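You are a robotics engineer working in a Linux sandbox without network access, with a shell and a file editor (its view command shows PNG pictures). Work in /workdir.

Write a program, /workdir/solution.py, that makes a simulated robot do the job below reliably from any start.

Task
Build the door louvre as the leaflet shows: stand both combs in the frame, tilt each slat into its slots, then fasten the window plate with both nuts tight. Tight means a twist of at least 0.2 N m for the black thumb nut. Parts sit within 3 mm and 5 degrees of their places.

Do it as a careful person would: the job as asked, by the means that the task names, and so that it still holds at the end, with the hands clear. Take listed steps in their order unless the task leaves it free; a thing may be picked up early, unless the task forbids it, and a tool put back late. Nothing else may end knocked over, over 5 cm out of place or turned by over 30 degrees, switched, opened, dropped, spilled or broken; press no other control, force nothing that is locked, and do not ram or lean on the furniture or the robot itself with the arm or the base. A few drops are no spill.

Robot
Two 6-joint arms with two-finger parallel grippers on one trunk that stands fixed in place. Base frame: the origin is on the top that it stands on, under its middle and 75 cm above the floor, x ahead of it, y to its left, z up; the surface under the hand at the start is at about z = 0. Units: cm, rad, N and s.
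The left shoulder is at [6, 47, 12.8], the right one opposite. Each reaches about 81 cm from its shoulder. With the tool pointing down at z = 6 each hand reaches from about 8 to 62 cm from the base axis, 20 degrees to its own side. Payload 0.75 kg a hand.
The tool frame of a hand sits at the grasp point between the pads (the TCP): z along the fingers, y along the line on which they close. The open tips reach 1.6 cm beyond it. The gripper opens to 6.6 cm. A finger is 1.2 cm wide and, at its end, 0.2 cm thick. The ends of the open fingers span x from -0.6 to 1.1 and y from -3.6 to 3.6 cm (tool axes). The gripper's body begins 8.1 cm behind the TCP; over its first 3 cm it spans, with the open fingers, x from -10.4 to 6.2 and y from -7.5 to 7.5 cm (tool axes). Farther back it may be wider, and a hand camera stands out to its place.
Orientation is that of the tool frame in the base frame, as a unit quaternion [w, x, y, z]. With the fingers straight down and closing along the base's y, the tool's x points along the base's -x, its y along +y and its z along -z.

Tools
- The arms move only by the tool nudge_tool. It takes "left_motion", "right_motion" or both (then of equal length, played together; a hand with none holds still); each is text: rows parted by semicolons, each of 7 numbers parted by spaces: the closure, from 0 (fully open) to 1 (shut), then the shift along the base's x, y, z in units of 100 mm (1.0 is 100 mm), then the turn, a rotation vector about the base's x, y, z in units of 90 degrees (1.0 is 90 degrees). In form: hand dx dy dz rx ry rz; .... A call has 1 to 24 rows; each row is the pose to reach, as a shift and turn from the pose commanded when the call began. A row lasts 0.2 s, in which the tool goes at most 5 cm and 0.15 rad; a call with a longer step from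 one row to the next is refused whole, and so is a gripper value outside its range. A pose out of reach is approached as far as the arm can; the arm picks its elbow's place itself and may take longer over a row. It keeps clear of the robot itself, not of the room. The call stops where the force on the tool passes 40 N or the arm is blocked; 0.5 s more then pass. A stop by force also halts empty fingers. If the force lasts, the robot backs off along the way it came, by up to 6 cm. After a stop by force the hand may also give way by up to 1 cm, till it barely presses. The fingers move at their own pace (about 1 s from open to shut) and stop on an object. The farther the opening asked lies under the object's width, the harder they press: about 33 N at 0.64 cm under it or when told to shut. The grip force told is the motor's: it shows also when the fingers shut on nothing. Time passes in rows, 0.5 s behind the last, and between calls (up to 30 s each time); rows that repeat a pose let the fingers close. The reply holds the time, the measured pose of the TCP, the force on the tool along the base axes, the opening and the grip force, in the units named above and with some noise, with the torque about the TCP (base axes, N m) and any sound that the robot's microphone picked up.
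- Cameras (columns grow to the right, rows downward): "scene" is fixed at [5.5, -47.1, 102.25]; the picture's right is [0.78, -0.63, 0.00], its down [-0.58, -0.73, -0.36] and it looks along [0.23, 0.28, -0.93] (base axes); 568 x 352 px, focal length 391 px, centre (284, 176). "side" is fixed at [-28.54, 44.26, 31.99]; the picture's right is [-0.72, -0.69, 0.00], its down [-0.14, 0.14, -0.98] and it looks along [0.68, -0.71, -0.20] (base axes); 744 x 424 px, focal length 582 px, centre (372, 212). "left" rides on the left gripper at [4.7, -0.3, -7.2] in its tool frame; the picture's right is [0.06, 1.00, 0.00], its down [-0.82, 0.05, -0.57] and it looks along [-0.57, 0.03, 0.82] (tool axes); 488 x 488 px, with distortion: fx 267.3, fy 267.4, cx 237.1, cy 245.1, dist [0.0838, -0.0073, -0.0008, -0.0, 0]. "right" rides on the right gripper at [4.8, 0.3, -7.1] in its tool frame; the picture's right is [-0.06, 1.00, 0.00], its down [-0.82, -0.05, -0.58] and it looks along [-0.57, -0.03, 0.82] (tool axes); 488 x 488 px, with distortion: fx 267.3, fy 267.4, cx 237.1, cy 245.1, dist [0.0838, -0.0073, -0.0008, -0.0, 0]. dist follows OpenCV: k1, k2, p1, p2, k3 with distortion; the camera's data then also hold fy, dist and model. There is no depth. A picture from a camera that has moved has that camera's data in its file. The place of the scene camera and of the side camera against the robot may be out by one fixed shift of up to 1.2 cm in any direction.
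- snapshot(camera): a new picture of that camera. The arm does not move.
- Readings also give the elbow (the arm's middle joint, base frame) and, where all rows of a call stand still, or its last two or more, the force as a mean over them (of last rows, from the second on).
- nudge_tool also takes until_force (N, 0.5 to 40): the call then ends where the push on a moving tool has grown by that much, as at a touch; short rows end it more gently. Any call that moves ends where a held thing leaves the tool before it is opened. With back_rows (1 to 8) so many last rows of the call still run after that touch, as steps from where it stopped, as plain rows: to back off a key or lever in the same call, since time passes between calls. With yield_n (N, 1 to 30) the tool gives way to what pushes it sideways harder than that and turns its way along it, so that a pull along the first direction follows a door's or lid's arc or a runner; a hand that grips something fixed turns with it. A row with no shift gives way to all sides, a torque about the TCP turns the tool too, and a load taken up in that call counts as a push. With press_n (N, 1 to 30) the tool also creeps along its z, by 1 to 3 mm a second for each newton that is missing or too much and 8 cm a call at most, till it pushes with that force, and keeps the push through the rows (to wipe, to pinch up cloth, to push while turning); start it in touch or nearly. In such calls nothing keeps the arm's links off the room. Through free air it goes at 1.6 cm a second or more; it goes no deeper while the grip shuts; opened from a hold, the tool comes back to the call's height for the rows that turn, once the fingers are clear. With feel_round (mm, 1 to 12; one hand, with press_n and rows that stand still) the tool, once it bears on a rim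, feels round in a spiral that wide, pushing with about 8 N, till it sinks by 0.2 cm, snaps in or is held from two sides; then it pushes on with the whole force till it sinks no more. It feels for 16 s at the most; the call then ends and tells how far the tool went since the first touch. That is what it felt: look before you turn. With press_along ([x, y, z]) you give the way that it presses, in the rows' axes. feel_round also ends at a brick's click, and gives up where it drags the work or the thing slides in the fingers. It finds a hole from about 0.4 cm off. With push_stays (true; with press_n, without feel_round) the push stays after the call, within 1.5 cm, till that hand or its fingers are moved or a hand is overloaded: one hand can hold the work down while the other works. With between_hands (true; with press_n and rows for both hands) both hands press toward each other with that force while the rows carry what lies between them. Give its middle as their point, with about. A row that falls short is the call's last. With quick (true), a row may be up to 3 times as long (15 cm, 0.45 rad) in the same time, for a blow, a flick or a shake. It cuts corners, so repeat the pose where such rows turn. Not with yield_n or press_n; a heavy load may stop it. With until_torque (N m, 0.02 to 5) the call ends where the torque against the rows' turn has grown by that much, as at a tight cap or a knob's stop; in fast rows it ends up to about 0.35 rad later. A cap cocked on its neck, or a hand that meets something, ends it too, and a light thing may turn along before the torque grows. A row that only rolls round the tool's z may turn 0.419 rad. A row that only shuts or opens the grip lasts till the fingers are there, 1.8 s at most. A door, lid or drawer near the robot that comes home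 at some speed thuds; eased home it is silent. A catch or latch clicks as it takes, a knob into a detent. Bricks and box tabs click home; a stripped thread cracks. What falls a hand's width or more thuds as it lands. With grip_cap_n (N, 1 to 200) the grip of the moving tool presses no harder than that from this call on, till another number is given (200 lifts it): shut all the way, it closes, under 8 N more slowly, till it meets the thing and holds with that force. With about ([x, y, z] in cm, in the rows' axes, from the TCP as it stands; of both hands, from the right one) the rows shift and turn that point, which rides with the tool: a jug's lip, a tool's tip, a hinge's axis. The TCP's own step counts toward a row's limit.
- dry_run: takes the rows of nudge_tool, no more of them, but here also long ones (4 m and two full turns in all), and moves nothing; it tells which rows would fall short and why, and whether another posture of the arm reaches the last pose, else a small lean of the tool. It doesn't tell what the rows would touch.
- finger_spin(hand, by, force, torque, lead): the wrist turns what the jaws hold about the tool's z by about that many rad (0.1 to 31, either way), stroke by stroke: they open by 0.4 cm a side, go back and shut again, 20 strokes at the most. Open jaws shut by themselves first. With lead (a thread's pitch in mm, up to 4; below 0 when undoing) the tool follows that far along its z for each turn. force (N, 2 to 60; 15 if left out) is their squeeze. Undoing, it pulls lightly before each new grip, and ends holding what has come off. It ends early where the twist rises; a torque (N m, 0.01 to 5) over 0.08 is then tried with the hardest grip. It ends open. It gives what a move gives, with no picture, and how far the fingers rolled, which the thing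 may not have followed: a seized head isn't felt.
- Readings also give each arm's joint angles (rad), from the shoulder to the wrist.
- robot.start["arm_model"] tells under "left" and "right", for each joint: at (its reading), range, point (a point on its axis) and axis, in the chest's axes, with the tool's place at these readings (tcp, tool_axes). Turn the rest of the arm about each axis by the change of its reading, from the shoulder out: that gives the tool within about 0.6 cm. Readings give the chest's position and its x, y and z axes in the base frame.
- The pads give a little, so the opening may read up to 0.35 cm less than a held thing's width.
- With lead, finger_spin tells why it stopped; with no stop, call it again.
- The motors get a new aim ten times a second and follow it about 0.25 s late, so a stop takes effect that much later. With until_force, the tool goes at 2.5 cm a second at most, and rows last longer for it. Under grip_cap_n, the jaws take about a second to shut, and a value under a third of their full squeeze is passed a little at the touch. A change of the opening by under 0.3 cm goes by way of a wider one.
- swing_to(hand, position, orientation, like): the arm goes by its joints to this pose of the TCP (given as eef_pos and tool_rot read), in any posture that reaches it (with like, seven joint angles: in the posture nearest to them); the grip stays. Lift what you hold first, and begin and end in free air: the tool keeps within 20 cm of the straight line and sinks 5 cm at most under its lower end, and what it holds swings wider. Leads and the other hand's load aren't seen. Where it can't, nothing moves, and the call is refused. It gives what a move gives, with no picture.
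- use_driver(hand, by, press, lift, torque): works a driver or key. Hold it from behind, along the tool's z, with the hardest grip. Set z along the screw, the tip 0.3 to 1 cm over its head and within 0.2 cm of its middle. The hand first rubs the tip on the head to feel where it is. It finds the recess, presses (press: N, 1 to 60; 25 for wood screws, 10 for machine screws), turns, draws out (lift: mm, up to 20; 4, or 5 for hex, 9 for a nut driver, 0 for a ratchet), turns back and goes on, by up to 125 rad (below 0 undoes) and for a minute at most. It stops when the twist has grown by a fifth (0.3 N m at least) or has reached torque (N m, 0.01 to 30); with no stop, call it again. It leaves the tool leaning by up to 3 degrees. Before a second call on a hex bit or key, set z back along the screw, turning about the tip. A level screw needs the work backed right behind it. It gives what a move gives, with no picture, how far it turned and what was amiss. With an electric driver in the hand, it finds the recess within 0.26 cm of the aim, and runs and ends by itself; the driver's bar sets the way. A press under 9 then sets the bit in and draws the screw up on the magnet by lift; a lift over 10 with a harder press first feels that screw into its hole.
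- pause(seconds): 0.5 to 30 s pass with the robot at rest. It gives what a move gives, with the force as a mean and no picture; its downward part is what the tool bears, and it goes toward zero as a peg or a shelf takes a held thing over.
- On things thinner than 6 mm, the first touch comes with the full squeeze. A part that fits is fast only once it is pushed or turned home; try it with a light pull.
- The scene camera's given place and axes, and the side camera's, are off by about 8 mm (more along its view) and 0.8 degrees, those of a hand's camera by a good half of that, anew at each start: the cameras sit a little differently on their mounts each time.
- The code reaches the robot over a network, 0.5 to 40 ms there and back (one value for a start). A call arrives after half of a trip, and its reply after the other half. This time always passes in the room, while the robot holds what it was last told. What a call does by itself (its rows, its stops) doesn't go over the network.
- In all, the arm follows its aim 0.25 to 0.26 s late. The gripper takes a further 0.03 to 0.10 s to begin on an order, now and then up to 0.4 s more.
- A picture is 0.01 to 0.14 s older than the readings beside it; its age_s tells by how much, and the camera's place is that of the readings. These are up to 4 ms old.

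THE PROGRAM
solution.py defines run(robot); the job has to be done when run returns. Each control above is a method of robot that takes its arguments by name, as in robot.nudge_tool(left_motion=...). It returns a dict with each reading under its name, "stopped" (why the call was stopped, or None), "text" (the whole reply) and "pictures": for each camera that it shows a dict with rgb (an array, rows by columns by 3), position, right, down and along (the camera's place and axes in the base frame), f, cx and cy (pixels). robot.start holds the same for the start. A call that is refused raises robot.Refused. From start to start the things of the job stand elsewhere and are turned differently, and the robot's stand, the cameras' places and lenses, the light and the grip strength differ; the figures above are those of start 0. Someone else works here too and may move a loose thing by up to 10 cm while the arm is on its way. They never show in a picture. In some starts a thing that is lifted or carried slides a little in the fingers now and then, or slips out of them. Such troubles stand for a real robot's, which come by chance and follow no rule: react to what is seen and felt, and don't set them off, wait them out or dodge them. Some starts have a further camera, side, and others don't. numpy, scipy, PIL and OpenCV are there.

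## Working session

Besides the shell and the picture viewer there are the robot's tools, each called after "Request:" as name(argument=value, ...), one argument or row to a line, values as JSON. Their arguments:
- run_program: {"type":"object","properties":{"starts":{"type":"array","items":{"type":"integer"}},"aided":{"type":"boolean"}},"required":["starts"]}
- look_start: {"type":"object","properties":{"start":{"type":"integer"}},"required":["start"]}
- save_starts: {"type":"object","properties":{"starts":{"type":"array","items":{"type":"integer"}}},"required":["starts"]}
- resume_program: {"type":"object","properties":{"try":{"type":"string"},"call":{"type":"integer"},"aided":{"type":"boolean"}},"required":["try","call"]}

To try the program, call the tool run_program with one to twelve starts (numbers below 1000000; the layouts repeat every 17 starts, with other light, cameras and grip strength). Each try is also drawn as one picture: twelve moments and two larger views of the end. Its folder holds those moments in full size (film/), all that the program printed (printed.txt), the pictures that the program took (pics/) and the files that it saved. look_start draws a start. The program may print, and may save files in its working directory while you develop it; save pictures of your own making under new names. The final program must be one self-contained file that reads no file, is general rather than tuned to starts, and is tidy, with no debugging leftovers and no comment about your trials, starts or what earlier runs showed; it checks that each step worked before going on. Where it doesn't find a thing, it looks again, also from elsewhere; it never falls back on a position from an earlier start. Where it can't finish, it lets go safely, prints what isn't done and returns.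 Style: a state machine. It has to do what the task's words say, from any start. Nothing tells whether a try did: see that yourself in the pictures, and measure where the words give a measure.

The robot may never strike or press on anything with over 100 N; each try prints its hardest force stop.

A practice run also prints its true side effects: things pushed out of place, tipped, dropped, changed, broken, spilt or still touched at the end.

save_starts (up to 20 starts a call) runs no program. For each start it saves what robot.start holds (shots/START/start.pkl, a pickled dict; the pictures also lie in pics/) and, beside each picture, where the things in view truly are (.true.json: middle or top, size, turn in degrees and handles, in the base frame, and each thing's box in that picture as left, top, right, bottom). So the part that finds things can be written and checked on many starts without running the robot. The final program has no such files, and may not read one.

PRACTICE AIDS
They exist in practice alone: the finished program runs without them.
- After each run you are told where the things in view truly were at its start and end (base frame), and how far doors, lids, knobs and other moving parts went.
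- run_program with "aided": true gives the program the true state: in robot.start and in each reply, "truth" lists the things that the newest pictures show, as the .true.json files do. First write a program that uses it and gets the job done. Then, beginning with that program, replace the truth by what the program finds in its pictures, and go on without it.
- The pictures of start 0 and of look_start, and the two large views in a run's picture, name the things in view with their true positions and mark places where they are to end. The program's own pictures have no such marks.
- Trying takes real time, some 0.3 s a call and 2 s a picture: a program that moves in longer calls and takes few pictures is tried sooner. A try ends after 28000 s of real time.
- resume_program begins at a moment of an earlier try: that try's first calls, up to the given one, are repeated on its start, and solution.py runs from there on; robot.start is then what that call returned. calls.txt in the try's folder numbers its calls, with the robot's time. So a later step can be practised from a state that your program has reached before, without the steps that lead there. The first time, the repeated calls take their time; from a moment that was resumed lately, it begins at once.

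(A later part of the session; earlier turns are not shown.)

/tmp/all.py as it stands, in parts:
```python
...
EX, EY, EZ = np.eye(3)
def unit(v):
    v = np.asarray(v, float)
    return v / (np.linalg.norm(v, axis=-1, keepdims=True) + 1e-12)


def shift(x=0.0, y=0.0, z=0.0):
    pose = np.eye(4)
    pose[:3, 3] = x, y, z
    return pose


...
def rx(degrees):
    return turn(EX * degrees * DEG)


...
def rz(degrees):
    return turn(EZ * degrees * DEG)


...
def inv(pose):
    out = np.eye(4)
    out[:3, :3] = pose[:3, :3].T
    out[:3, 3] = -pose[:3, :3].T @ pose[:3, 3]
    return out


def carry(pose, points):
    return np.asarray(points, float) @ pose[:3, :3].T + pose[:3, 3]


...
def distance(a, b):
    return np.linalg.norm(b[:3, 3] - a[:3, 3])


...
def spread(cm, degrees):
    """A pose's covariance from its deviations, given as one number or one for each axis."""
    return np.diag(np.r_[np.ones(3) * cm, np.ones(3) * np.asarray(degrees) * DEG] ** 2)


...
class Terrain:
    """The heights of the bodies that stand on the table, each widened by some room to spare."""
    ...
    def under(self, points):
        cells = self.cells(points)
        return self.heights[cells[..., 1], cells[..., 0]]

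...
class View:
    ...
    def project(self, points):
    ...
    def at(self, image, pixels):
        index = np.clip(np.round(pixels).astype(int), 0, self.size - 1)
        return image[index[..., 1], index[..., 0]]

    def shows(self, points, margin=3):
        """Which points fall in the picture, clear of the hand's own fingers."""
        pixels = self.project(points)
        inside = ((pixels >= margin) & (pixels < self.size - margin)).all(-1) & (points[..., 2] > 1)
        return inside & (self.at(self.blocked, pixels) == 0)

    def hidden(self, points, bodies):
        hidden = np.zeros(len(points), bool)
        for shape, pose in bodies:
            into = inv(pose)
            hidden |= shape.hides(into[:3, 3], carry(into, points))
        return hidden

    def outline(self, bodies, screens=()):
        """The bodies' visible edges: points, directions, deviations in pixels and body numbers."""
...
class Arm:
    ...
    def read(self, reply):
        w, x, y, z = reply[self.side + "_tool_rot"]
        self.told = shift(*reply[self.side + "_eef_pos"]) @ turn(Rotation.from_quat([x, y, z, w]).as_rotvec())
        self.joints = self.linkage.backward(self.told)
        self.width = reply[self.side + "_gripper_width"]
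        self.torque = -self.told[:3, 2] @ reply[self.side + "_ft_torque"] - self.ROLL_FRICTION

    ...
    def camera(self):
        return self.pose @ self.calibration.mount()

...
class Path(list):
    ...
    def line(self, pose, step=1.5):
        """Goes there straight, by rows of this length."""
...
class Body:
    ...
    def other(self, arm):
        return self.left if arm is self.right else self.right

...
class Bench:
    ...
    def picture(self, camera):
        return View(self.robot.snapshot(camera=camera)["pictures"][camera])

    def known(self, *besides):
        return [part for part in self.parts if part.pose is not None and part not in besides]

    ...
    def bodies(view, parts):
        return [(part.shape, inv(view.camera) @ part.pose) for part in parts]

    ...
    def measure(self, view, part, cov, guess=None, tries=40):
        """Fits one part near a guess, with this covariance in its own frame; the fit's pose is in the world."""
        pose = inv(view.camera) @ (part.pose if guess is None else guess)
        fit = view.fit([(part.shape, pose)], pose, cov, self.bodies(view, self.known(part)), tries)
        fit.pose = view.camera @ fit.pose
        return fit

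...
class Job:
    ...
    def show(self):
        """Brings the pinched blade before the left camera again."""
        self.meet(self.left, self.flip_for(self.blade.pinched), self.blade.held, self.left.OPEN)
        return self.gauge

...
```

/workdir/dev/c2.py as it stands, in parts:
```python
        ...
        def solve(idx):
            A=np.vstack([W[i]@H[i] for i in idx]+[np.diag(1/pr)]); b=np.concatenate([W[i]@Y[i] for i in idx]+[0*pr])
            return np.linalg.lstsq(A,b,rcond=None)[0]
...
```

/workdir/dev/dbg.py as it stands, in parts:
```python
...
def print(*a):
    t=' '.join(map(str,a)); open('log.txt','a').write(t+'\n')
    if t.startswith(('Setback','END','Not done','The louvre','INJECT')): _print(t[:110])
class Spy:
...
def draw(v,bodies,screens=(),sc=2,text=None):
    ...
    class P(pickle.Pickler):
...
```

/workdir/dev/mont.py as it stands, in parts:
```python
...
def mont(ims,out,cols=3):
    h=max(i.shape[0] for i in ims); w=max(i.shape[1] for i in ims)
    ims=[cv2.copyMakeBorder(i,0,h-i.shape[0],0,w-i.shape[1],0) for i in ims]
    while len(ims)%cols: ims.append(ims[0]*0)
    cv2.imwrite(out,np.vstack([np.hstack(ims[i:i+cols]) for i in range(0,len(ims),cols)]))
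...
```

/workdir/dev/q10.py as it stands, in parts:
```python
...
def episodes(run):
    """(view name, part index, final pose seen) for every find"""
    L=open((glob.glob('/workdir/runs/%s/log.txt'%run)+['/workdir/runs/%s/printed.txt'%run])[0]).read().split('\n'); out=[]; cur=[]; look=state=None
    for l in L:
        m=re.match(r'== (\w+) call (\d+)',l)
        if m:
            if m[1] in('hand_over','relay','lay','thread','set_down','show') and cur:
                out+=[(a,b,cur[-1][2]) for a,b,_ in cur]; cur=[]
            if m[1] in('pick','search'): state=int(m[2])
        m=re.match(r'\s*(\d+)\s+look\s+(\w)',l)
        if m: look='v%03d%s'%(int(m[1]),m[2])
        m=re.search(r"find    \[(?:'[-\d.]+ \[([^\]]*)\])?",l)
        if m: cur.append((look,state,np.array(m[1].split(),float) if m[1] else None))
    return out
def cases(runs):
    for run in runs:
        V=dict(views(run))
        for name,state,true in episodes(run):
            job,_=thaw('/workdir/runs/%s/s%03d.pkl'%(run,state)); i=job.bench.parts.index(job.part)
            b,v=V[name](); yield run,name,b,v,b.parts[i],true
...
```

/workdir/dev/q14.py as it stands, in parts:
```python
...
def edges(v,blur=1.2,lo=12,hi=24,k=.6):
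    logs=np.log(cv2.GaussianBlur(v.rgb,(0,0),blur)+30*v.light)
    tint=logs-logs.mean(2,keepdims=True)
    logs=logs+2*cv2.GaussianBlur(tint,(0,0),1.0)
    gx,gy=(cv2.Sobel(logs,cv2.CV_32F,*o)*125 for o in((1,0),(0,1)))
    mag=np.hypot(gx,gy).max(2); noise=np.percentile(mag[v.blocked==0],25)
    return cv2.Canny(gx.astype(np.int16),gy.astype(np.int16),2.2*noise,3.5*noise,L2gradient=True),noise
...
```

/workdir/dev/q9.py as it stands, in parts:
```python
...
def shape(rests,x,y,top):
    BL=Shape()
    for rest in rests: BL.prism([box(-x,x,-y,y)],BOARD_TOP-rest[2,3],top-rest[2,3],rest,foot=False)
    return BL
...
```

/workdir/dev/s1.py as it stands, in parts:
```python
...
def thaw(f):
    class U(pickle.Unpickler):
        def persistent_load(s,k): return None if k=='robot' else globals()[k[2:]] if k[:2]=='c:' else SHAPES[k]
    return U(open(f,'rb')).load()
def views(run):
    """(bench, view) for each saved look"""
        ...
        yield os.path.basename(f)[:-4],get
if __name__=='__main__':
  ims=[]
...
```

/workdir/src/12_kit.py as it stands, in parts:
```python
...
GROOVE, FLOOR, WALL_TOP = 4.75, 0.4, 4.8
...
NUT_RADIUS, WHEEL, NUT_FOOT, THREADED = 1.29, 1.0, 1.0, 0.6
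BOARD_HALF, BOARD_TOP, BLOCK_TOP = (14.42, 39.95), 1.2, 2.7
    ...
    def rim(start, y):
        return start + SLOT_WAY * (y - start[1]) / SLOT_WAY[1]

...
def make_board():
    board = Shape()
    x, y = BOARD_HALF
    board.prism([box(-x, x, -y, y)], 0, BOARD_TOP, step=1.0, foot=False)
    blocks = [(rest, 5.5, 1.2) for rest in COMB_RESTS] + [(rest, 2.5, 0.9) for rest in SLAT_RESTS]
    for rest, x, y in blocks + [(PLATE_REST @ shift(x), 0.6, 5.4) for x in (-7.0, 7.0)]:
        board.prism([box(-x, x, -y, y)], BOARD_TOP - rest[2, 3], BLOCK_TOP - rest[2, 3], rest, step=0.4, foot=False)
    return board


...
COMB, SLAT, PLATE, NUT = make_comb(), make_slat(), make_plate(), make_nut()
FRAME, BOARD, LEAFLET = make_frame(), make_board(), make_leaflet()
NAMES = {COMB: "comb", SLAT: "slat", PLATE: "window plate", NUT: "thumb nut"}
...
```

View /workdir/v/a.png

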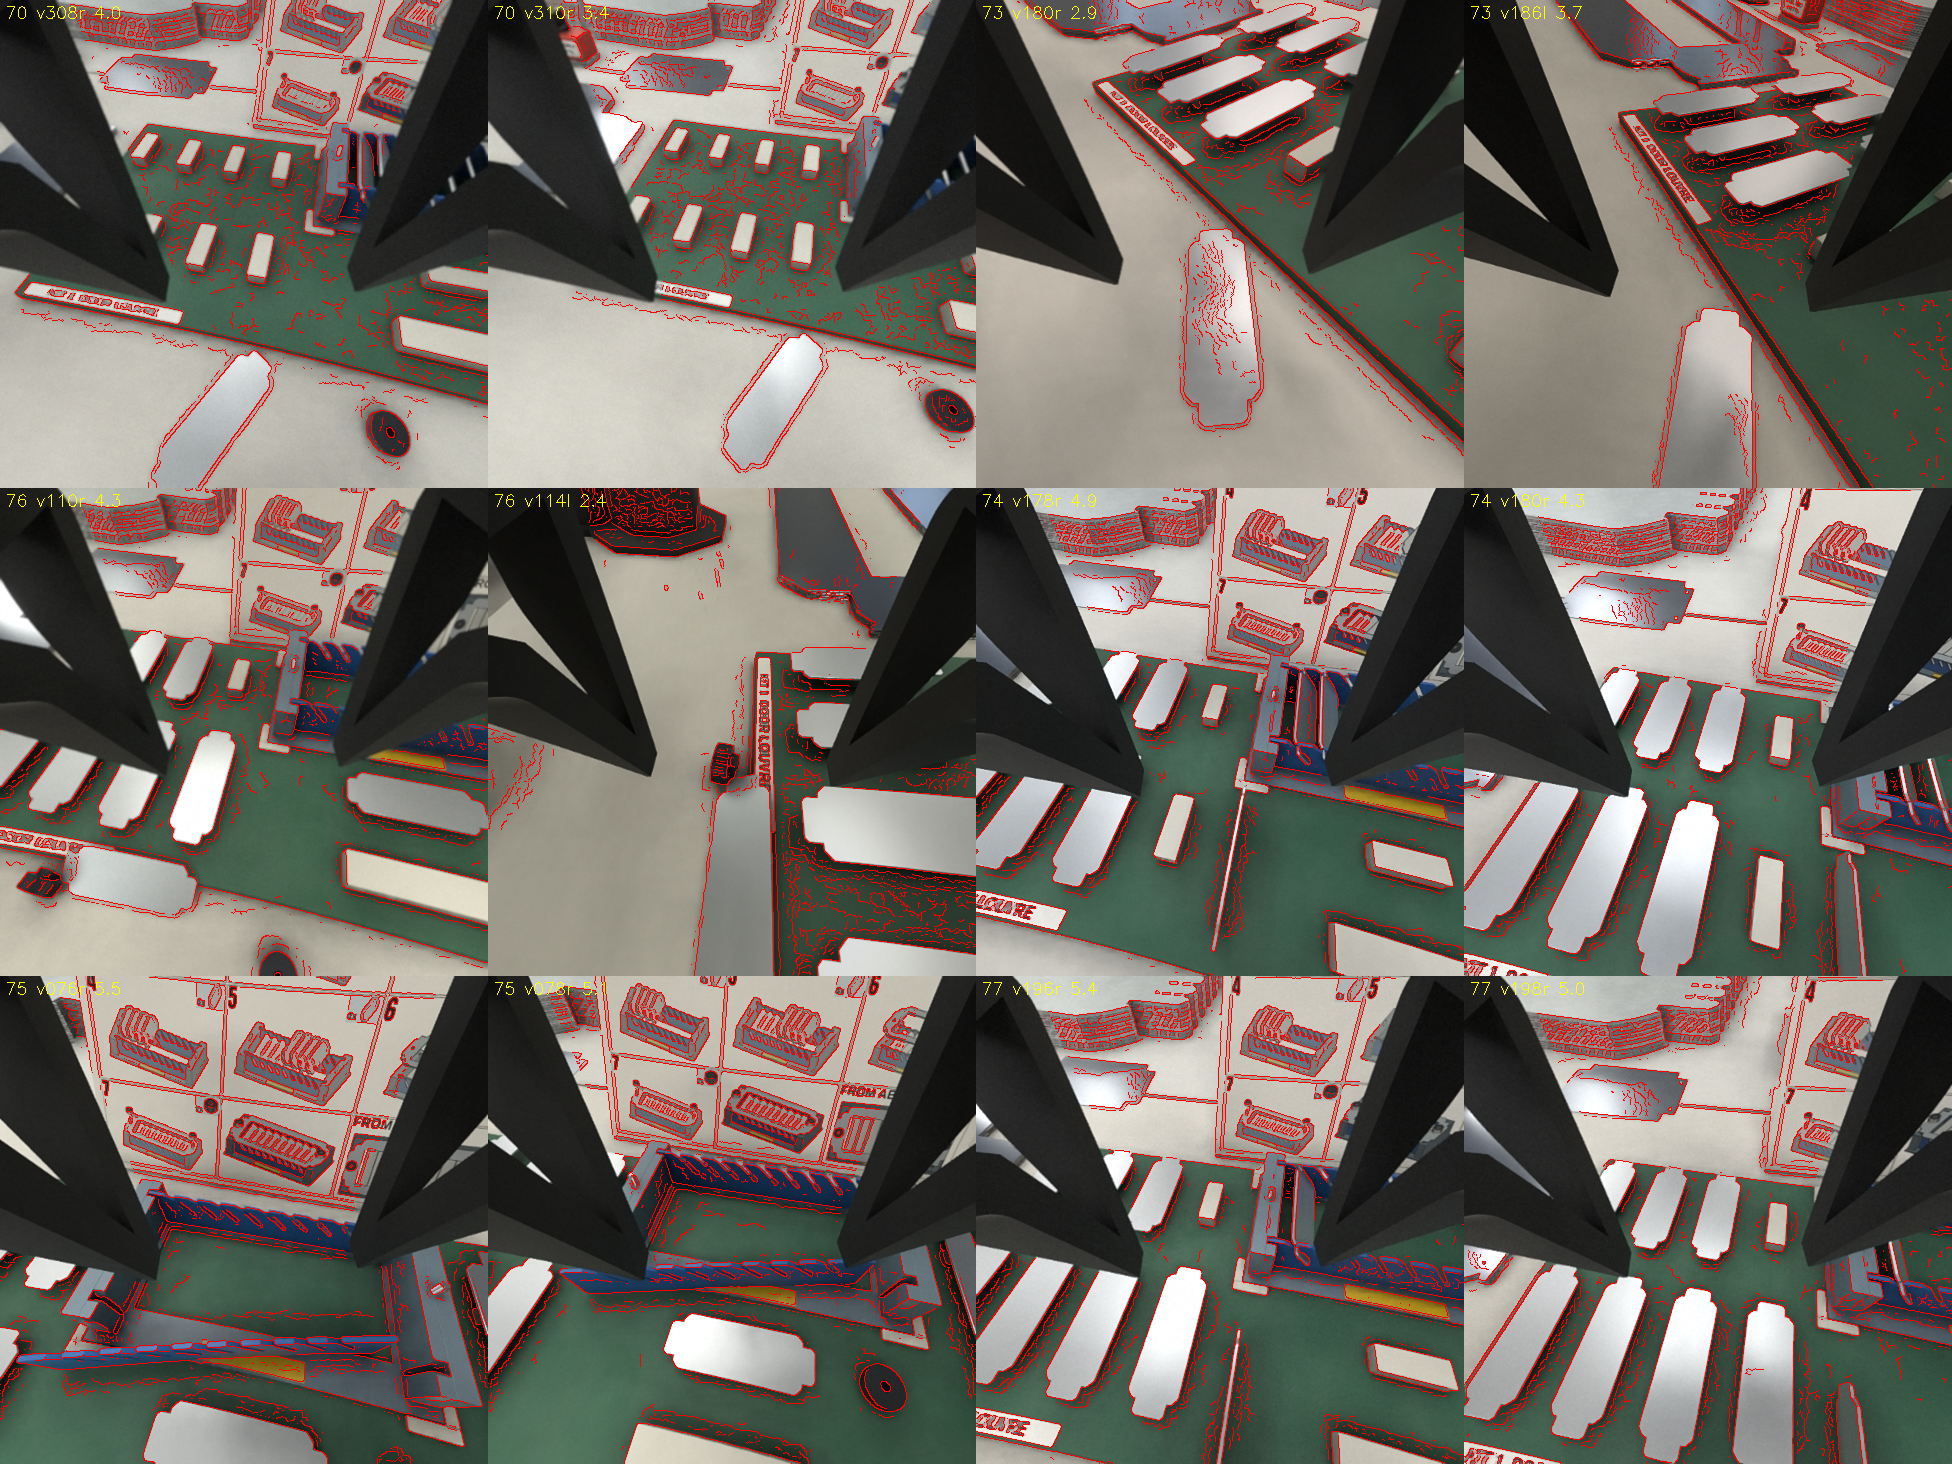

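```bash
cd /workdir; cp src/45_search.py /tmp/45_old.py; cat > src/45_search.py <<'EOF'


# ---------------------------------------------------------------------------------------------
# Finding loose parts, wherever and however they have come to lie
# ---------------------------------------------------------------------------------------------

LEVELS = (0.0, BOARD_TOP, BLOCK_TOP, BOARD_TOP + WALL_TOP + 0.1)


class NutFinder:
    """Finds thumb nuts in a hand camera's picture."""

    CELL = 0.2
    ATTITUDES = [shift(), rx(180)] + [rz(yaw) @ rx(tilt) for tilt in (25, 55, 90, 135) for yaw in range(0, 360, 45)]

    def __init__(self, bench, view, part):
        self.bench, self.view, self.part = bench, view, part
        self.dark = view.is_black & ~(view.is_green | view.is_blue)

    def guesses(self, count):
        """The darkest spots on the levels that a nut can lie on, as (level, pose)."""
        view, board, found, best = self.view, self.bench.board.pose, [], []
        terrain, leaflet = self.bench.terrain(self.part, spare=0), Terrain([(LEAFLET, board)], 0)
        for level in LEVELS:
            grid = np.meshgrid(np.arange(-30, 21, self.CELL), np.arange(-44, 52, self.CELL), level + NUT_FOOT)
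            ground = carry(board, np.stack(grid, -1)[:, :, 0])
            points, heights = carry(inv(view.camera), ground), terrain.under(ground)
            borne = cv2.dilate((np.abs(heights - level) < 0.5).astype(np.uint8), np.ones((9, 9))) > 0
            borne &= (heights < level + 1.6) & (np.linalg.norm(points, axis=2) < 40) & (leaflet.under(ground) == 0)
            dark = (view.at(self.dark, view.project(points)) & view.shows(points)).astype(np.float32)
            inner, outer = (cv2.GaussianBlur(dark, (0, 0), size / self.CELL) for size in (0.7, 1.8))
            score = (inner - outer) * borne
            peaks = (score >= cv2.dilate(score, np.ones((11, 11), np.uint8))) & (score > 0.2)
            found += [(value, level, shift(*point)) for value, point in zip(score[peaks], ground[peaks])]
        for _, level, pose in sorted(found, key=lambda guess: -guess[0]):
            if len(best) < count and all(distance(pose, other) > 1.1 for _, other in best):
                best.append((level, pose))
        return best

    def trials(self, level, pose):
        """The poses to fit from, each with its covariance and a bonus for lying as nuts mostly do."""
        eye = self.view.camera[:3, 3]
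        for attitude in self.ATTITUDES:
            height = level - carry(attitude, NUT.table[:, :3])[:, 2].min()
            place = shift(*eye + (pose[:3, 3] - eye) * (height - eye[2]) / (pose[2, 3] - eye[2])) @ attitude
            if abs(attitude[2, 2]) > 0.99:
                yield place, spread((0.3, 0.3, 0.04), (0.5, 0.5, 0.01)), 0.04 + 0.02 * attitude[2, 2]
            else:
                yield place, spread(0.27, (12, 12, 0.01)), 0.0

    def attempt(self, pose, cov, bonus):
        """Fits the nut from this pose; gives the share of its edges that agree, and the trial to go on with."""
        fit = self.bench.measure(self.view, self.part, cov, pose, 20)
        return fit.matched.sum() / max(fit.visible.sum(), 0.18 * len(NUT.table)) + bonus, fit.pose, cov, bonus

    def stands_out(self, pose):
        """How well a nut at this pose has its own colour, and another one round it, from 0 to 1."""
        view, pose = self.view, inv(self.view.camera) @ pose
        pixels = view.project(carry(pose, NUT.table[:, :3]))
        low, high = np.clip([pixels.min(0) - 6, pixels.max(0) + 7], 0, view.size).astype(int)
        window = slice(low[1], high[1]), slice(low[0], high[0])
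        grid = np.stack(np.meshgrid(np.arange(low[0], high[0]), np.arange(low[1], high[1])), -1)
        rays, screens = view.rays(grid), self.bench.bodies(view, self.bench.known(self.part))
        mask = view.hidden(rays * 200, [(NUT, pose)]).reshape(grid.shape[:2]).astype(np.uint8)
        seen = ~view.hidden(rays * pose[2, 3] * 0.97, screens).reshape(mask.shape) & (view.blocked[window] == 0)
        inside = (cv2.erode(mask, np.ones((3, 3))) > 0) & seen
        band = (cv2.dilate(mask, np.ones((9, 9))) > cv2.dilate(mask, np.ones((5, 5)))) & seen
        if not inside.any() or not band.any():
            return 0.0
        logs, weight = np.log(view.soft[window] + 20 * view.light), inside.astype(np.float32)[..., None]
        own = cv2.GaussianBlur(logs * weight, (0, 0), 3) / (cv2.GaussianBlur(weight, (0, 0), 3)[..., None] + 1e-6)
        change = np.linalg.norm(logs - own - 0.6 * (logs - own).mean(2, keepdims=True), axis=2)
        return (self.dark[window] & (change < 0.22))[inside].mean() * (change > 0.09)[band].mean()

    def candidates(self):
        """The best fits near each guess, as (merit, pose), the likeliest first."""
        others, found = [other.pose for other in self.bench.known(self.part) if other.shape is NUT], []
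        for level, guess in self.guesses(6):
            fits = [self.attempt(*trial) for trial in self.trials(level, guess)]
            for count in (6, 3, 2):
                fits = sorted((fit for fit in fits if fit[0] > 0.4), key=lambda fit: -fit[0])[:count]
                fits = [max(fit, self.attempt(*fit[1:]), key=lambda fit: fit[0]) for fit in fits]
            found += [(share + 0.5 * (self.stands_out(pose) - 1), pose) for share, pose, *_ in fits
                      if all(distance(pose, other) > 2.2 for other in others)]
        return sorted(found, key=lambda fit: -fit[0])

    def find(self):
        """The poses at which a nut shows, one on each line of sight."""
        eye, poses = self.view.camera[:3, 3], []
        for merit, pose in self.candidates():
            sight = unit(pose[:3, 3] - eye)
            if merit > 0.73 and all(np.linalg.norm(np.cross(sight, other[:3, 3] - eye)) > 1.2 for other in poses):
                poses.append(pose)
        return poses


class Clues:
    """A picture's edges, however faint, that none of the known things accounts for."""

    BINS = 12

    def __init__(self, view, bodies, blue):
        self.view, self.bodies, self.eye = view, bodies, view.camera[:3, 3]
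        own_colour = view.is_blue if blue else ~(view.is_green | view.is_blue)
        self.foreign = cv2.erode((~own_colour).astype(np.uint8), np.ones((3, 3))) > 0
        logs = np.log(cv2.GaussianBlur(view.rgb, (0, 0), 1.1) + 100 * view.light)
        logs += 2 * cv2.GaussianBlur(logs - logs.mean(2, keepdims=True), (0, 0), 1.0)
        gx, gy = (cv2.Sobel(logs, cv2.CV_32F, *order) * 500 for order in ((1, 0), (0, 1)))
        grain = np.percentile(np.hypot(gx, gy).max(2)[view.blocked == 0], 25)
        found = cv2.Canny(gx.astype(np.int16), gy.astype(np.int16), 2.2 * grain, 3.5 * grain, L2gradient=True)
        _, chain, sizes, _ = cv2.connectedComponentsWithStats(found)
        found = (found > 0) & (sizes[chain, cv2.CC_STAT_AREA] > 14) & (view.blocked == 0)
        found &= cv2.erode(self.foreign.astype(np.uint8), np.ones((5, 5))) == 0
        angle = 0.5 * np.arctan2((2 * gx * gy).sum(2), (gx * gx - gy * gy).sum(2)) + np.pi / 2
        self.explained = self.known_edges()
        found &= ~np.take_along_axis(self.explained, self.bin(angle)[None], 0)[0]
        found[0, 0] = True
        pixels, angles = np.argwhere(found)[:, ::-1], angle[found]
        self.rays, onward = (unit(view.rays(pixels + step * np.c_[np.cos(angles), np.sin(angles)]))
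                             @ view.camera[:3, :3].T for step in (0, 1))
        self.planes, self.nearest = unit(np.cross(self.rays, onward)), []
        for k in range(self.BINS):
            mine = np.abs(np.sin(angles - k * np.pi / self.BINS)) < 0.3
            mine[0] = True
            free = np.ones(found.shape, np.uint8)
            free[found] = ~mine
            label = cv2.distanceTransformWithLabels(free, cv2.DIST_L2, 3, labelType=cv2.DIST_LABEL_PIXEL)[1]
            self.nearest.append(np.flatnonzero(mine)[label - 1])
        self.nearest = np.array(self.nearest, np.int32)

    def bin(self, angle):
        return np.round(angle * self.BINS / np.pi).astype(int) % self.BINS

    def known_edges(self):
        """For each direction, the pixels on the known things' edges."""
        masks, rows = np.zeros((self.BINS, *self.foreign.shape), np.uint8), self.view.outline(self.bodies)
        for a, b in zip(*(self.view.project(rows[:, :3] + reach * rows[:, 3:6]) for reach in (-0.3, 0.3))):
            for k in self.bin(np.arctan2(*(b - a)[::-1]) + np.array([-0.26, 0, 0.26])):
                cv2.line(masks[k], np.round(a).astype(int).tolist(), np.round(b).astype(int).tolist(), 1, 4)
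        return masks > 0

    def match(self, points, along):
        """For points on edges: how much the picture can tell of each, and the ray to the nearest such edge."""
        into = inv(self.view.camera)
        local, ahead = carry(into, points), carry(into, points + 0.01 * along)
        pixels = self.view.project(local)
        step = self.view.project(ahead) - pixels
        u, v = np.moveaxis(np.clip(np.round(pixels).astype(int), 0, self.view.size - 1), -1, 0)
        k = self.bin(np.arctan2(step[..., 1], step[..., 0]))
        return self.view.shows(local) & ~self.explained[k, v, u], self.rays[self.nearest[k, v, u]]

    def against(self, points):
        """The share of these points on a face that show another colour than the part's."""
        local = carry(inv(self.view.camera), points)
        return (self.view.shows(local) & self.view.at(self.foreign, self.view.project(local))).mean(-1)


class SheetFinder:
    """Finds a comb, a slat or the plate by the clues of several pictures, in any attitude."""

    def __init__(self, bench, part, clues):
        self.bench, self.clues, self.rng = bench, clues, np.random.default_rng(len(clues))
        self.terrain = bench.terrain(part, spare=0)
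        self.others = [other.pose for other in bench.known(part) if other.shape is part.shape]
        face = part.shape.table[part.shape.table[:, 8] > 0.5]
        face = face[self.rng.permutation(len(face))]
        self.half, self.rim, self.along = face[0, 2], face[:, :3] * (1, 1, 0), face[:, 3:6]
        self.inside = (self.rim - 0.5 * face[:, 9:12])[np.abs(face[:, 3]) > 0.99]

    def seeds(self, clues, count):
        """Poses that put one of the part's long edges on an edge in the picture; the first third lie flat."""
        rng, flat = self.rng, np.arange(count) < count / 3
        level = rng.choice(LEVELS, count)
        edge = rng.integers(len(clues.rays), size=count)
        rays, planes = clues.rays[edge], clues.planes[edge]
        level_way = unit(np.cross(planes, EZ)) * rng.choice((-1, 1), (count, 1))
        x = unit(level_way + np.cross(planes, level_way) * (rng.normal(0, 0.18, count) * ~flat)[:, None])
        y = unit(np.cross(EZ, x))
        roll = np.where(flat, np.pi * rng.integers(2, size=count), rng.uniform(0, 2 * np.pi, count))[:, None]
        y = y * np.cos(roll) + np.cross(x, y) * np.sin(roll)
        poses = np.tile(np.eye(4), (count, 1, 1))
        poses[:, :3, :3] = np.stack([x, y, np.cross(x, y)], -1)
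        anchors = self.rim[np.abs(self.along[:, 0]) > 0.99]
        anchor = np.einsum("nij,nj->ni", poses[:, :3, :3], anchors[rng.integers(len(anchors), size=count)])
        height = level + self.half + anchor[:, 2] - (poses[:, 2, :3] @ self.rim[:40].T).min(1)
        reach = (height - clues.eye[2]) / np.minimum(rays[:, 2], -0.01)
        poses[:, :3, 3] = clues.eye + rays * reach[:, None] - anchor
        keep = (reach > 5) & (reach < 45) & (self.oddness(poses) < 0.3)
        return poses[keep], flat[keep]

    @staticmethod
    def spread_out(poses, points):
        return points @ poses[:, :3, :3].transpose(0, 2, 1) + poses[:, None, :3, 3]

    def oddness(self, poses):
        """What speaks against poses: the part would float, be sunk in, or be off the bench."""
        clearance = self.terrain.clearance(self.spread_out(poses, np.vstack([self.rim[:40], self.inside[:10], 0 * EZ])))
        x, y, _ = carry(inv(self.bench.board.pose), poses[:, :3, 3]).T
        astray = (x > BOARD_HALF[0]) | (y < -44)
        return 0.25 * np.clip(clearance - 0.5, 0, 4) + 0.1 * np.clip(-0.3 - clearance, 0, 4) + 9 * astray

    def weigh(self, poses, count, reach, clues, occlude=False):
        """How far the clues speak for each pose, and the equations of a step towards the edges that they show."""
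        support, normal_eq, pull = 0, 0, 0
        along = self.along[:count] @ poses[:, :3, :3].transpose(0, 2, 1)
        for clue in clues:
            facing = (unit(clue.eye - poses[:, :3, 3]) * poses[:, :3, 2]).sum(1)
            face = (self.half * np.sign(facing)[:, None] * poses[:, :3, 2])[:, None]
            points = self.spread_out(poses, self.rim[:count]) + face
            tells, rays = clue.match(points, along)
            if occlude:
                local = carry(inv(clue.view.camera), points).reshape(-1, 3)
                tells &= ~clue.view.hidden(local * 0.97, clue.bodies).reshape(tells.shape)
            pixel = np.linalg.norm(points - clue.eye, axis=-1) / clue.view.focal[0]
            sight = unit(points - clue.eye)
            normal = np.cross(sight, along)
            tells = tells * np.linalg.norm(normal, axis=-1) * np.minimum(0.08 / pixel, 1)
            tells *= np.minimum(0.4 + 1.5 * np.abs(facing), 1)[:, None]
            near = 1 / (1 + ((rays - sight) ** 2).sum(-1) * (clue.view.focal[0] / reach) ** 2)
            support += (tells * (near - 0.45)).mean(1) - 0.4 * clue.against(self.spread_out(poses, self.inside[:12]))
            normal = unit(normal)
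            across = np.concatenate([normal, np.cross(points - poses[:, None, :3, 3], normal)], -1)
            weighted = across * (tells * near ** 2)[..., None]
            normal_eq += weighted.transpose(0, 2, 1) @ across
            pull += (weighted * ((normal * rays).sum(-1) * pixel * clue.view.focal[0])[..., None]).sum(1)
        return support, normal_eq, pull

    def candidates(self, *guesses):
        """The best fits, as (merit, pose), the likeliest first."""
        poses, flat = [], []
        for clue in self.clues[-2:]:
            seeds, lying = self.seeds(clue, 120000)
            best = np.argsort(-self.weigh(seeds, 30, 5, [clue])[0])[:1500]
            poses, flat = poses + list(seeds[best]), flat + list(lying[best])
        poses, flat = np.array(poses + list(guesses)), np.array(flat + [abs(g[2, 2]) > 0.9999 for g in guesses])
        for keep, count, reach in ((3000, 40, 7), (1500, 40, 5), (800, 60, 4), (400, 60, 3), (200, 90, 3),
                                   (100, 130, 2), (100, 200, 2), (60, 200, 2)):
            support, normal_eq, pull = self.weigh(poses, count, reach, self.clues, keep < 100)
            merit = support * np.where(flat, 1.08, 1) - self.oddness(poses)
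            best = np.argsort(-merit)[:keep]
            poses, flat, merit = poses[best], flat[best], merit[best]
            stiff = np.array([0.1, 0.1, 0.1, 1, 1, 1]) + 1e7 * flat[:, None] * (0, 0, 1, 1, 1, 0)
            step = np.linalg.solve(normal_eq[best] + stiff[:, None] * np.eye(6), pull[best, :, None])[..., 0]
            poses[:, :3, :3] = Rotation.from_rotvec(step[:, 3:]).as_matrix() @ poses[:, :3, :3]
            poses[:, :3, 3] += step[:, :3]
        return [(value, pose) for value, pose in zip(merit, poses)
                if all(distance(pose, other) > 1 for other in self.others)]
EOF
sed -i 's/board.prism(\[box(-x, x, -y, y)\], 0, BOARD_TOP, step=1.0, foot=False)/&/' src/12_kit.py
cd dev; cat > q15.py <<'EOF'
from s1 import *
import re
def episodes(run):
    """lists of looks (with finds) between disturbances"""
    L=open((glob.glob('/workdir/runs/%s/log.txt'%run)+['/workdir/runs/%s/printed.txt'%run])[0]).read().split('\n'); out=[]; cur=[]; look=state=None
    for l in L:
        m=re.match(r'== (\w+) call (\d+)',l)
        if m and m[1] in('pick','search'): state=int(m[2])
        if re.match(r'\s*\d+\s+[\d.]+ (push|grip)',l) and cur: out.append(cur); cur=[]
        m=re.match(r'\s*(\d+)\s+look\s+(\w)',l)
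        if m: look='v%03d%s'%(int(m[1]),m[2])
        if ' find  ' in l: cur.append((look,state))
    return out+[cur]*bool(cur)
def load_eps(runs,most=4):
    for run in runs:
        V=dict(views(run))
        for ep in episodes(run):
            job,_=thaw('/workdir/runs/%s/s%03d.pkl'%(run,ep[0][1])); i=job.bench.parts.index(job.part)
            if job.part.shape is NUT: continue
            bv=[V[n]() for n,_ in ep[:most]]; b=bv[0][0]
            yield run,[n for n,_ in ep[:most]],b,b.parts[i],[v for _,v in bv]
def desc(K,P): return '%s y%d p%d r%d'%(np.round(carry(K,P[:3,3]),1),np.degrees(np.arctan2(P[1,0],P[0,0]))%180,np.degrees(np.arcsin(abs(P[2,0]))),np.degrees(np.arcsin(min(1,abs(P[2,1])))))
if __name__=='__main__':
  ims=[]
  for run,names,b,p,vs in load_eps(sys.argv[2:],3):
    K=shift(36.2,-24.5)@inv(b.board.pose); t=time.time(); C=[Clues(v,b.bodies(v,b.known(p)),p.shape.blue) for v in vs]; s='%s %s %s'%(run[-2:],names[0],NAMES[p.shape][:4]); G=[]
    for k in range(1,len(C)+1):
        t=time.time(); r=SheetFinder(b,p,C[:k]).candidates(*G); G=[P for _,P in r[:1]]
        o=[m for m,P in r if distance(P,r[0][1])>2.5][:1]
        s+=' | %.2f(%s) %s'%(r[0][0],'%.2f'%o[0] if o else '',desc(K,r[0][1])) if r else ' | none'
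    print(s,'%.0fs'%(time.time()-t),flush=True)
    if r:
        v=max(vs,key=lambda v:v.shows(carry(inv(v.camera)@r[0][1],p.shape.table[:,:3])).mean())
        ims.append(cv2.resize(draw(v,[(p.shape,inv(v.camera)@r[0][1])],sc=1.5,text=run[-2:]+names[0]),(400,400),interpolation=cv2.INTER_AREA))
  mont(ims,'/workdir/v/%s.png'%sys.argv[1],5)
EOF
export OMP_NUM_THREADS=1; (python3 q15.py a 022_start70 022_start71 022_start72 022_start73 > /tmp/a.txt 2>&1 &  python3 q15.py b 022_start74 022_start75 022_start76 022_start77 021_start57 021_start55 > /tmp/b.txt 2>&1; wait); cat /tmp/a.txt /tmp/b.txt
```

```text
70 v151r slat | 0.25() [20.9 -8.7  1.4] y177 p13 r13 | 0.66() [20.9 -8.7  1.2] y177 p10 r2 3s
70 v308r slat | 0.39() [16.3 -5.7  0.1] y150 p0 r0 | 0.82() [16.3 -5.7  0.1] y149 p0 r0 | 0.82() [16.3 -5.7  0.1] y149 p0 r0 3s
71 v093r slat | 0.37() [38.6 -6.6  3.4] y9 p3 r2 | 0.75() [38.8 -6.5  3. ] y9 p0 r0 3s
71 v194r slat | 0.46() [ 21.5 -10.3   1.3] y50 p0 r0 | 0.82() [ 21.4 -10.4   1.2] y51 p8 r10 4s
71 v232r slat | 0.37() [26.1 -2.2  2.2] y157 p1 r23 | 0.83() [26.1 -2.2  2.2] y158 p0 r24 4s
71 v240r slat | 0.37(0.26) [26.  -2.1  2.3] y157 p0 r24 | 0.73() [26.  -2.1  2.5] y157 p1 r26 | 1.09() [26.  -2.1  2.5] y157 p1 r26 4s
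71 v296r slat | 0.36(0.26) [26.1 -2.1  2.1] y157 p0 r22 | 0.71() [26.  -2.1  2.5] y157 p1 r26 | 1.06() [26.1 -2.1  2.2] y157 p0 r23 5s
72 v062r comb | 0.39() [ 36.3 -59.1   2.9] y179 p0 r0 | 0.73() [ 36.2 -59.1   2.9] y179 p0 r0 6s
72 v110r slat | 0.41() [ 32.3 -13.2   4.2] y9 p33 r5 | 0.81(0.17) [ 32.5 -13.1   4.1] y8 p28 r4 2s
72 v157r slat | 0.38() [18.5 -8.4  0.8] y33 p8 r6 | 0.77() [18.6 -8.3  0.7] y33 p7 r4 3s
72 v219r slat | 0.31() [38.8 -3.1  2. ] y177 p2 r8 | 0.69() [39.  -3.1  1.3] y177 p0 r0 3s
72 v378r wind | 0.24(0.14) [ 36.5 -47.2   2.8] y1 p0 r0 | 0.48() [ 36.5 -47.2   2.8] y1 p0 r0 3s
73 v063r comb | 0.38() [ 36.2 -59.2   2.9] y178 p0 r0 | 0.71() [ 36.2 -59.2   2.9] y178 p0 r0 6s
73 v113r slat | 0.28() [17.3 -4.   1.3] y179 p0 r0 | 0.58() [17.4 -3.8  0.7] y177 p6 r2 3s
73 v178r slat | 0.45() [ 17.5 -10.4   0.1] y53 p0 r0 | 0.92() [ 17.5 -10.5   0.1] y53 p0 r0 | 1.30() [ 17.5 -10.5   0.1] y53 p0 r0 5s
73 v192r slat | 0.42() [ 18.4 -11.6   0.1] y63 p0 r0 | 0.70() [ 18.4 -11.6   0.1] y63 p0 r0 | 1.21() [ 18.4 -11.6   0.1] y63 p0 r0 4s
74 v061r comb | 0.28(0.21) [ 34.  -29.7   2.4] y20 p2 r11 | 0.56(0.38) [ 33.9 -29.7   2.3] y20 p2 r11 6s
74 v178r slat | 0.19(0.14) [ 28.3 -11.3   3.7] y178 p10 r79 | 0.38(0.24) [ 28.4 -11.4   3.6] y178 p0 r87 | 0.26(0.19) [ 28.6 -11.5   3.1] y178 p0 r85 3s
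75 v076r comb | 0.12(0.11) [ 35.9 -20.8   5.4] y101 p10 r75 | 0.15(0.10) [ 36.2 -22.2   3.8] y103 p0 r89 | 0.17(0.10) [ 36.2 -22.2   3.8] y103 p0 r89 4s
76 v063r comb | 0.38() [ 36.1 -59.1   2.9] y0 p0 r0 | 0.71() [ 36.1 -59.1   2.9] y0 p0 r0 6s
76 v110r slat | 0.33(0.28) [21.2 -2.7  1.2] y90 p1 r28 | 0.58() [21.2 -2.7  1.2] y90 p1 r28 | 0.83() [21.2 -2.6  1. ] y90 p0 r25 4s
77 v029r comb | 0.20() [  7.8 -12.8   0.1] y166 p0 r0 | 0.58() [  7.8 -12.8   0.1] y166 p0 r0 6s
77 v076r comb | 0.30() [ 31.6 -23.6   2.9] y14 p0 r0 | 0.65() [ 31.6 -23.6   2.9] y14 p0 r0 | 0.70() [ 31.6 -23.7   2.9] y14 p0 r0 4s
77 v130r slat | 0.35() [20.8  2.8  1.2] y103 p5 r18 | 0.22(0.19) [17.9 -1.9  0.6] y140 p6 r3 | 0.33(0.23) [21.5  3.7  2. ] y87 p5 r84 4s
77 v144r slat | 0.42() [17.1 -5.2  0.7] y170 p10 r2 | 0.78() [17.1 -5.2  0.7] y170 p7 r1 4s
77 v196r slat | 0.16(0.14) [ 49.4 -12.2   8.1] y89 p12 r27 | 0.27(0.18) [ 25.4 -11.8   3.2] y0 p0 r85 | 0.18(0.17) [ 46.  -23.3   8.2] y98 p5 r52 3s
57 v025r comb | 0.46() [ 25.  -24.4   2.9] y89 p0 r0 | 0.78() [ 25.  -24.4   2.9] y89 p0 r0 6s
57 v190r slat | 0.17(0.13) [ 17.5 -11.7   1.3] y156 p0 r0 | 0.17(0.14) [ 17.5 -11.7   1.3] y156 p0 r0 | 0.55() [ 17.5 -11.7   0.8] y156 p6 r2 3s
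55 v312r wind | 0.16(0.08) [ 42.4 -24.7   7.6] y90 p0 r0 2s
```

View /workdir/v/b.png

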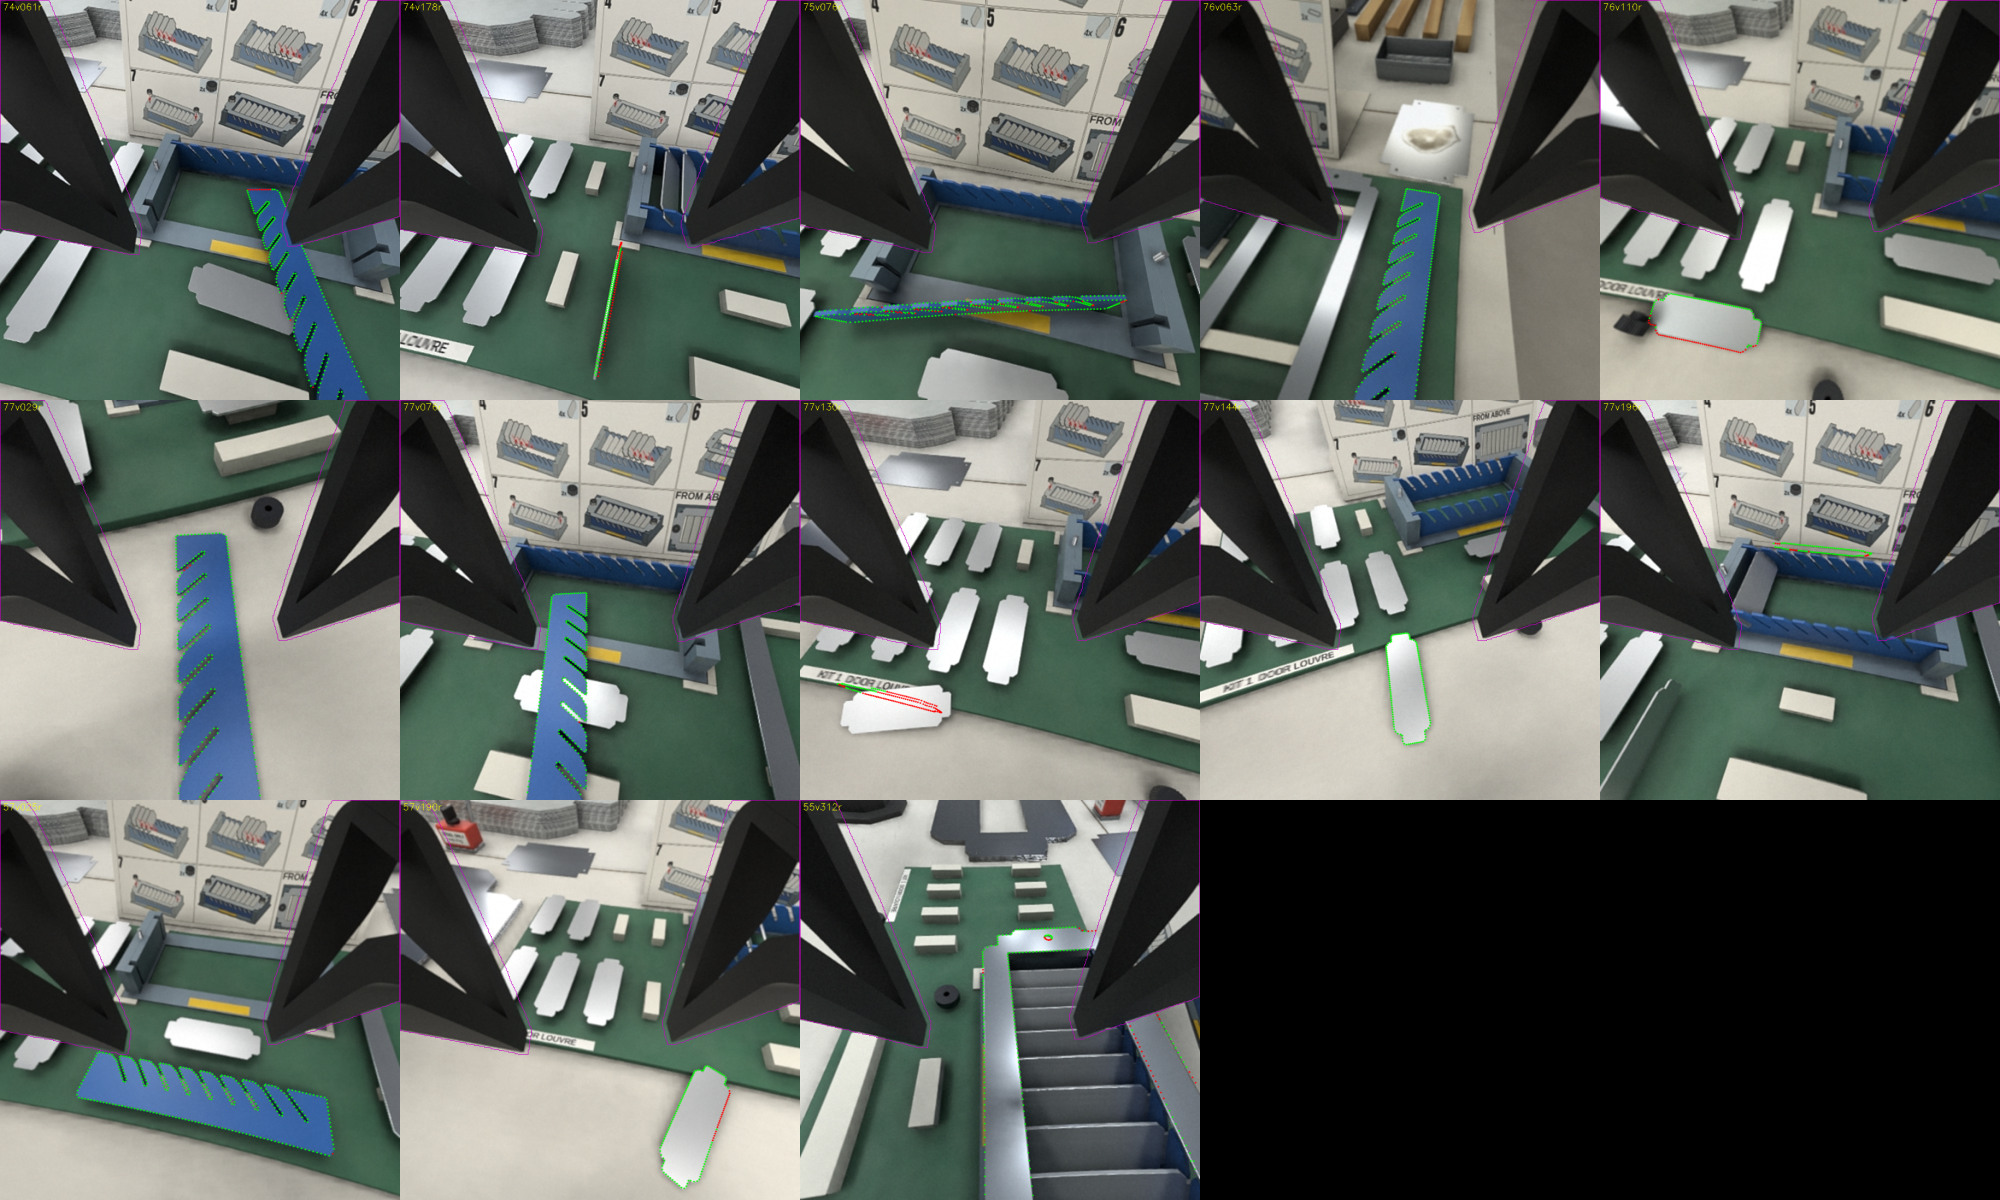

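```bash
cd /workdir; awk '/INJECT slat right pick/{f=1} f' runs/022_start77/log.txt | head -42 | cut -c1-200
```

```text
INJECT slat right pick at [23.9 -7.7 16.3] w 0.0
 122 237.0 move  r [-2.09  3.4   2.89 -1.96  4.22 18.  ] F [ 1.7  1.2 -1.6] w 0.0
 122 237.0 move  l [-10.99   3.97   2.74  15.66   4.98 -29.89] F [ 1.3 -0.6  0.3] w 5.38
Setback in relay: a move was stopped
== recover call 122 t 237 real 519 steps left 12
 123 237.7 grip  l [-0.02 -0.   -0.01  0.   -0.   -0.  ] F [1.3 0.1 1.1] w 5.38
 124 239.1 push  l [-0.2  -0.27  0.45 -0.92 -0.48 -0.37] F [ 2.2 -2.8 -1.2] w 5.38
 125 240.0 grip  r [-0.01 -0.02  0.05  0.15  0.1   0.07] F [ 1.8  1.4 -0.2] w 0.61
 126 241.3 push  r [ 0.3  -0.05  1.02  1.22 -1.36 -0.36] F [ 2.9  1.9 -1.5] w 0.61
== search call 126 t 241 real 525 steps left 12
 129 246.9 move  r [ 0.05 -0.05  0.05  0.14  0.22  0.15] F [-1.5 -3.3 -0.6] w 6.59
 129 246.9 move  l [-0.06 -0.08  0.15 -0.16 -0.26 -0.05] F [-0.8  0.6 -2.5] w 6.59
 130       look  r 0.92 1087 [ 0.02  0.    0.02 -0.01  0.02  0.03]
           find    ['0.98 [20.8  3.   0.9] 18', '0.98 [20.8  2.9  1. ] 19', '0.68 [20.7  2.6  2.1] 11', '0.66 [20.7  2.9  1.4] 0']
== pick call 130 t 247 real 542 steps left 12
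 131 255.8 move  l [-0.08 -0.06 -0.07  0.03  0.03 -0.13] F [-1.   3.5 -1.5] w 6.59
 131 255.8 move  r [ 0.15  0.03  0.18  0.02 -0.24  0.22] F [2.5 2.7 1.4] w 6.59
 132       look  l 0.91 1621 [-0.09 -0.07  0.02 -0.05  0.04  0.01]
           find    ['0.80 [17.9 -1.9  0.7] 7', '0.45 [17.9 -1.8  1.4] 0', '0.35 [ 19.5 -25.2   0.7] 18', '0.25 [28.2  5.9  2.8] 0']
           meas    0.21 19 [ 0.01  0.    0.   -0.   -0.02 -0.15]
 133 263.6 move  l [ 0.06  0.07 -0.    0.04  0.11 -0.01] F [-1.1  5.5 -0.5] w 6.59
 133 263.6 move  r [-0.01 -0.01 -0.03 -0.21 -0.01 -0.36] F [1.1 2.4 0.7] w 6.59
 134       look  l 0.91 1495 [-0.01 -0.05 -0.03  0.04 -0.04 -0.17]
           find    ['0.85 [16.6 -4.9  0.7] 6', '0.42 [26.3  5.6  2.8] 2', '0.41 [26.3  5.5  2.9] 0', '0.32 [17.  -5.   0.2] 0']
           meas    0.06 6 [-0.04  0.04 -0.02  0.05  0.01 -1.3 ]
 135 271.6 move  l [ 0.06 -0.03  0.04 -0.15  0.05  0.05] F [-0.4  5.8 -0.7] w 6.59
 135 271.6 move  r [-0.01 -0.08  0.05 -0.05 -0.18  0.11] F [1.9 2.4 1.4] w 6.59
 136       look  l 0.94 915 [ 0.03 -0.01  0.06 -0.03  0.08  0.1 ]
           find    ['0.91 [16.6 -4.9  0.5] 6', '0.30 [17.1 -4.9  0.2] 0', '0.23 [16.3 -8.5  0.2] 0', '0.17 [19.5  2.   0.2] 0']
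 137 279.9 push  l [-0.03 -0.    0.08  0.13 -0.37 -0.27] F [-1.7  0.6  4.8] w 4.86
 138 281.3 grip  l [-0.04 -0.21 -0.05 -0.58  0.05  0.09] F [-1.2 -1.7  3.7] w 3.49
  SAYS 139 nudge_tool stopped in row 4 (left hand): the held thing left the tool; the commanded pose is now the measured one | stopped= stopped in row 4 (left hand): the held thing left the tool; the 
 139 283.6 move  l [-0.11 -0.04 -0.28  0.24 -0.01 -0.19] F [ 0.5 -1.5  0.3] w 0.0
Setback in pick: a move was stopped
== recover call 139 t 284 real 628 steps left 12
 140 284.5 grip  l [-0.    0.01  0.    0.01  0.11  0.  ] F [ 0.8 -0.6 -0.5] w 0.61
 141 285.9 push  l [ 0.1  -0.43  1.   -1.18 -0.36  0.04] F [ 0.4  0.3 -2.1] w 0.61
== search call 141 t 286 real 632 steps left 12
 143 289.0 move  r [-0.17  0.2  -0.08 -0.27  0.39  0.39] F [-0.7 -3.8 -1.2] w 6.59
 143 289.0 move  l [-0.07 -0.11 -0.   -0.16 -0.23 -0.29] F [ 0.7 -2.7  1.6] w 6.59
 144       look  r 0.94 1428 [-0.   -0.03  0.06 -0.13  0.02 -0.11]
           find    ['0.95 [17.1 -5.2  0.6] 9', '0.71 [17.2 -5.2  0.2] 0', '0.17 [19.9  1.5  1.4] 0', '0.17 [ 19.9 -13.    0.2] 0']
```

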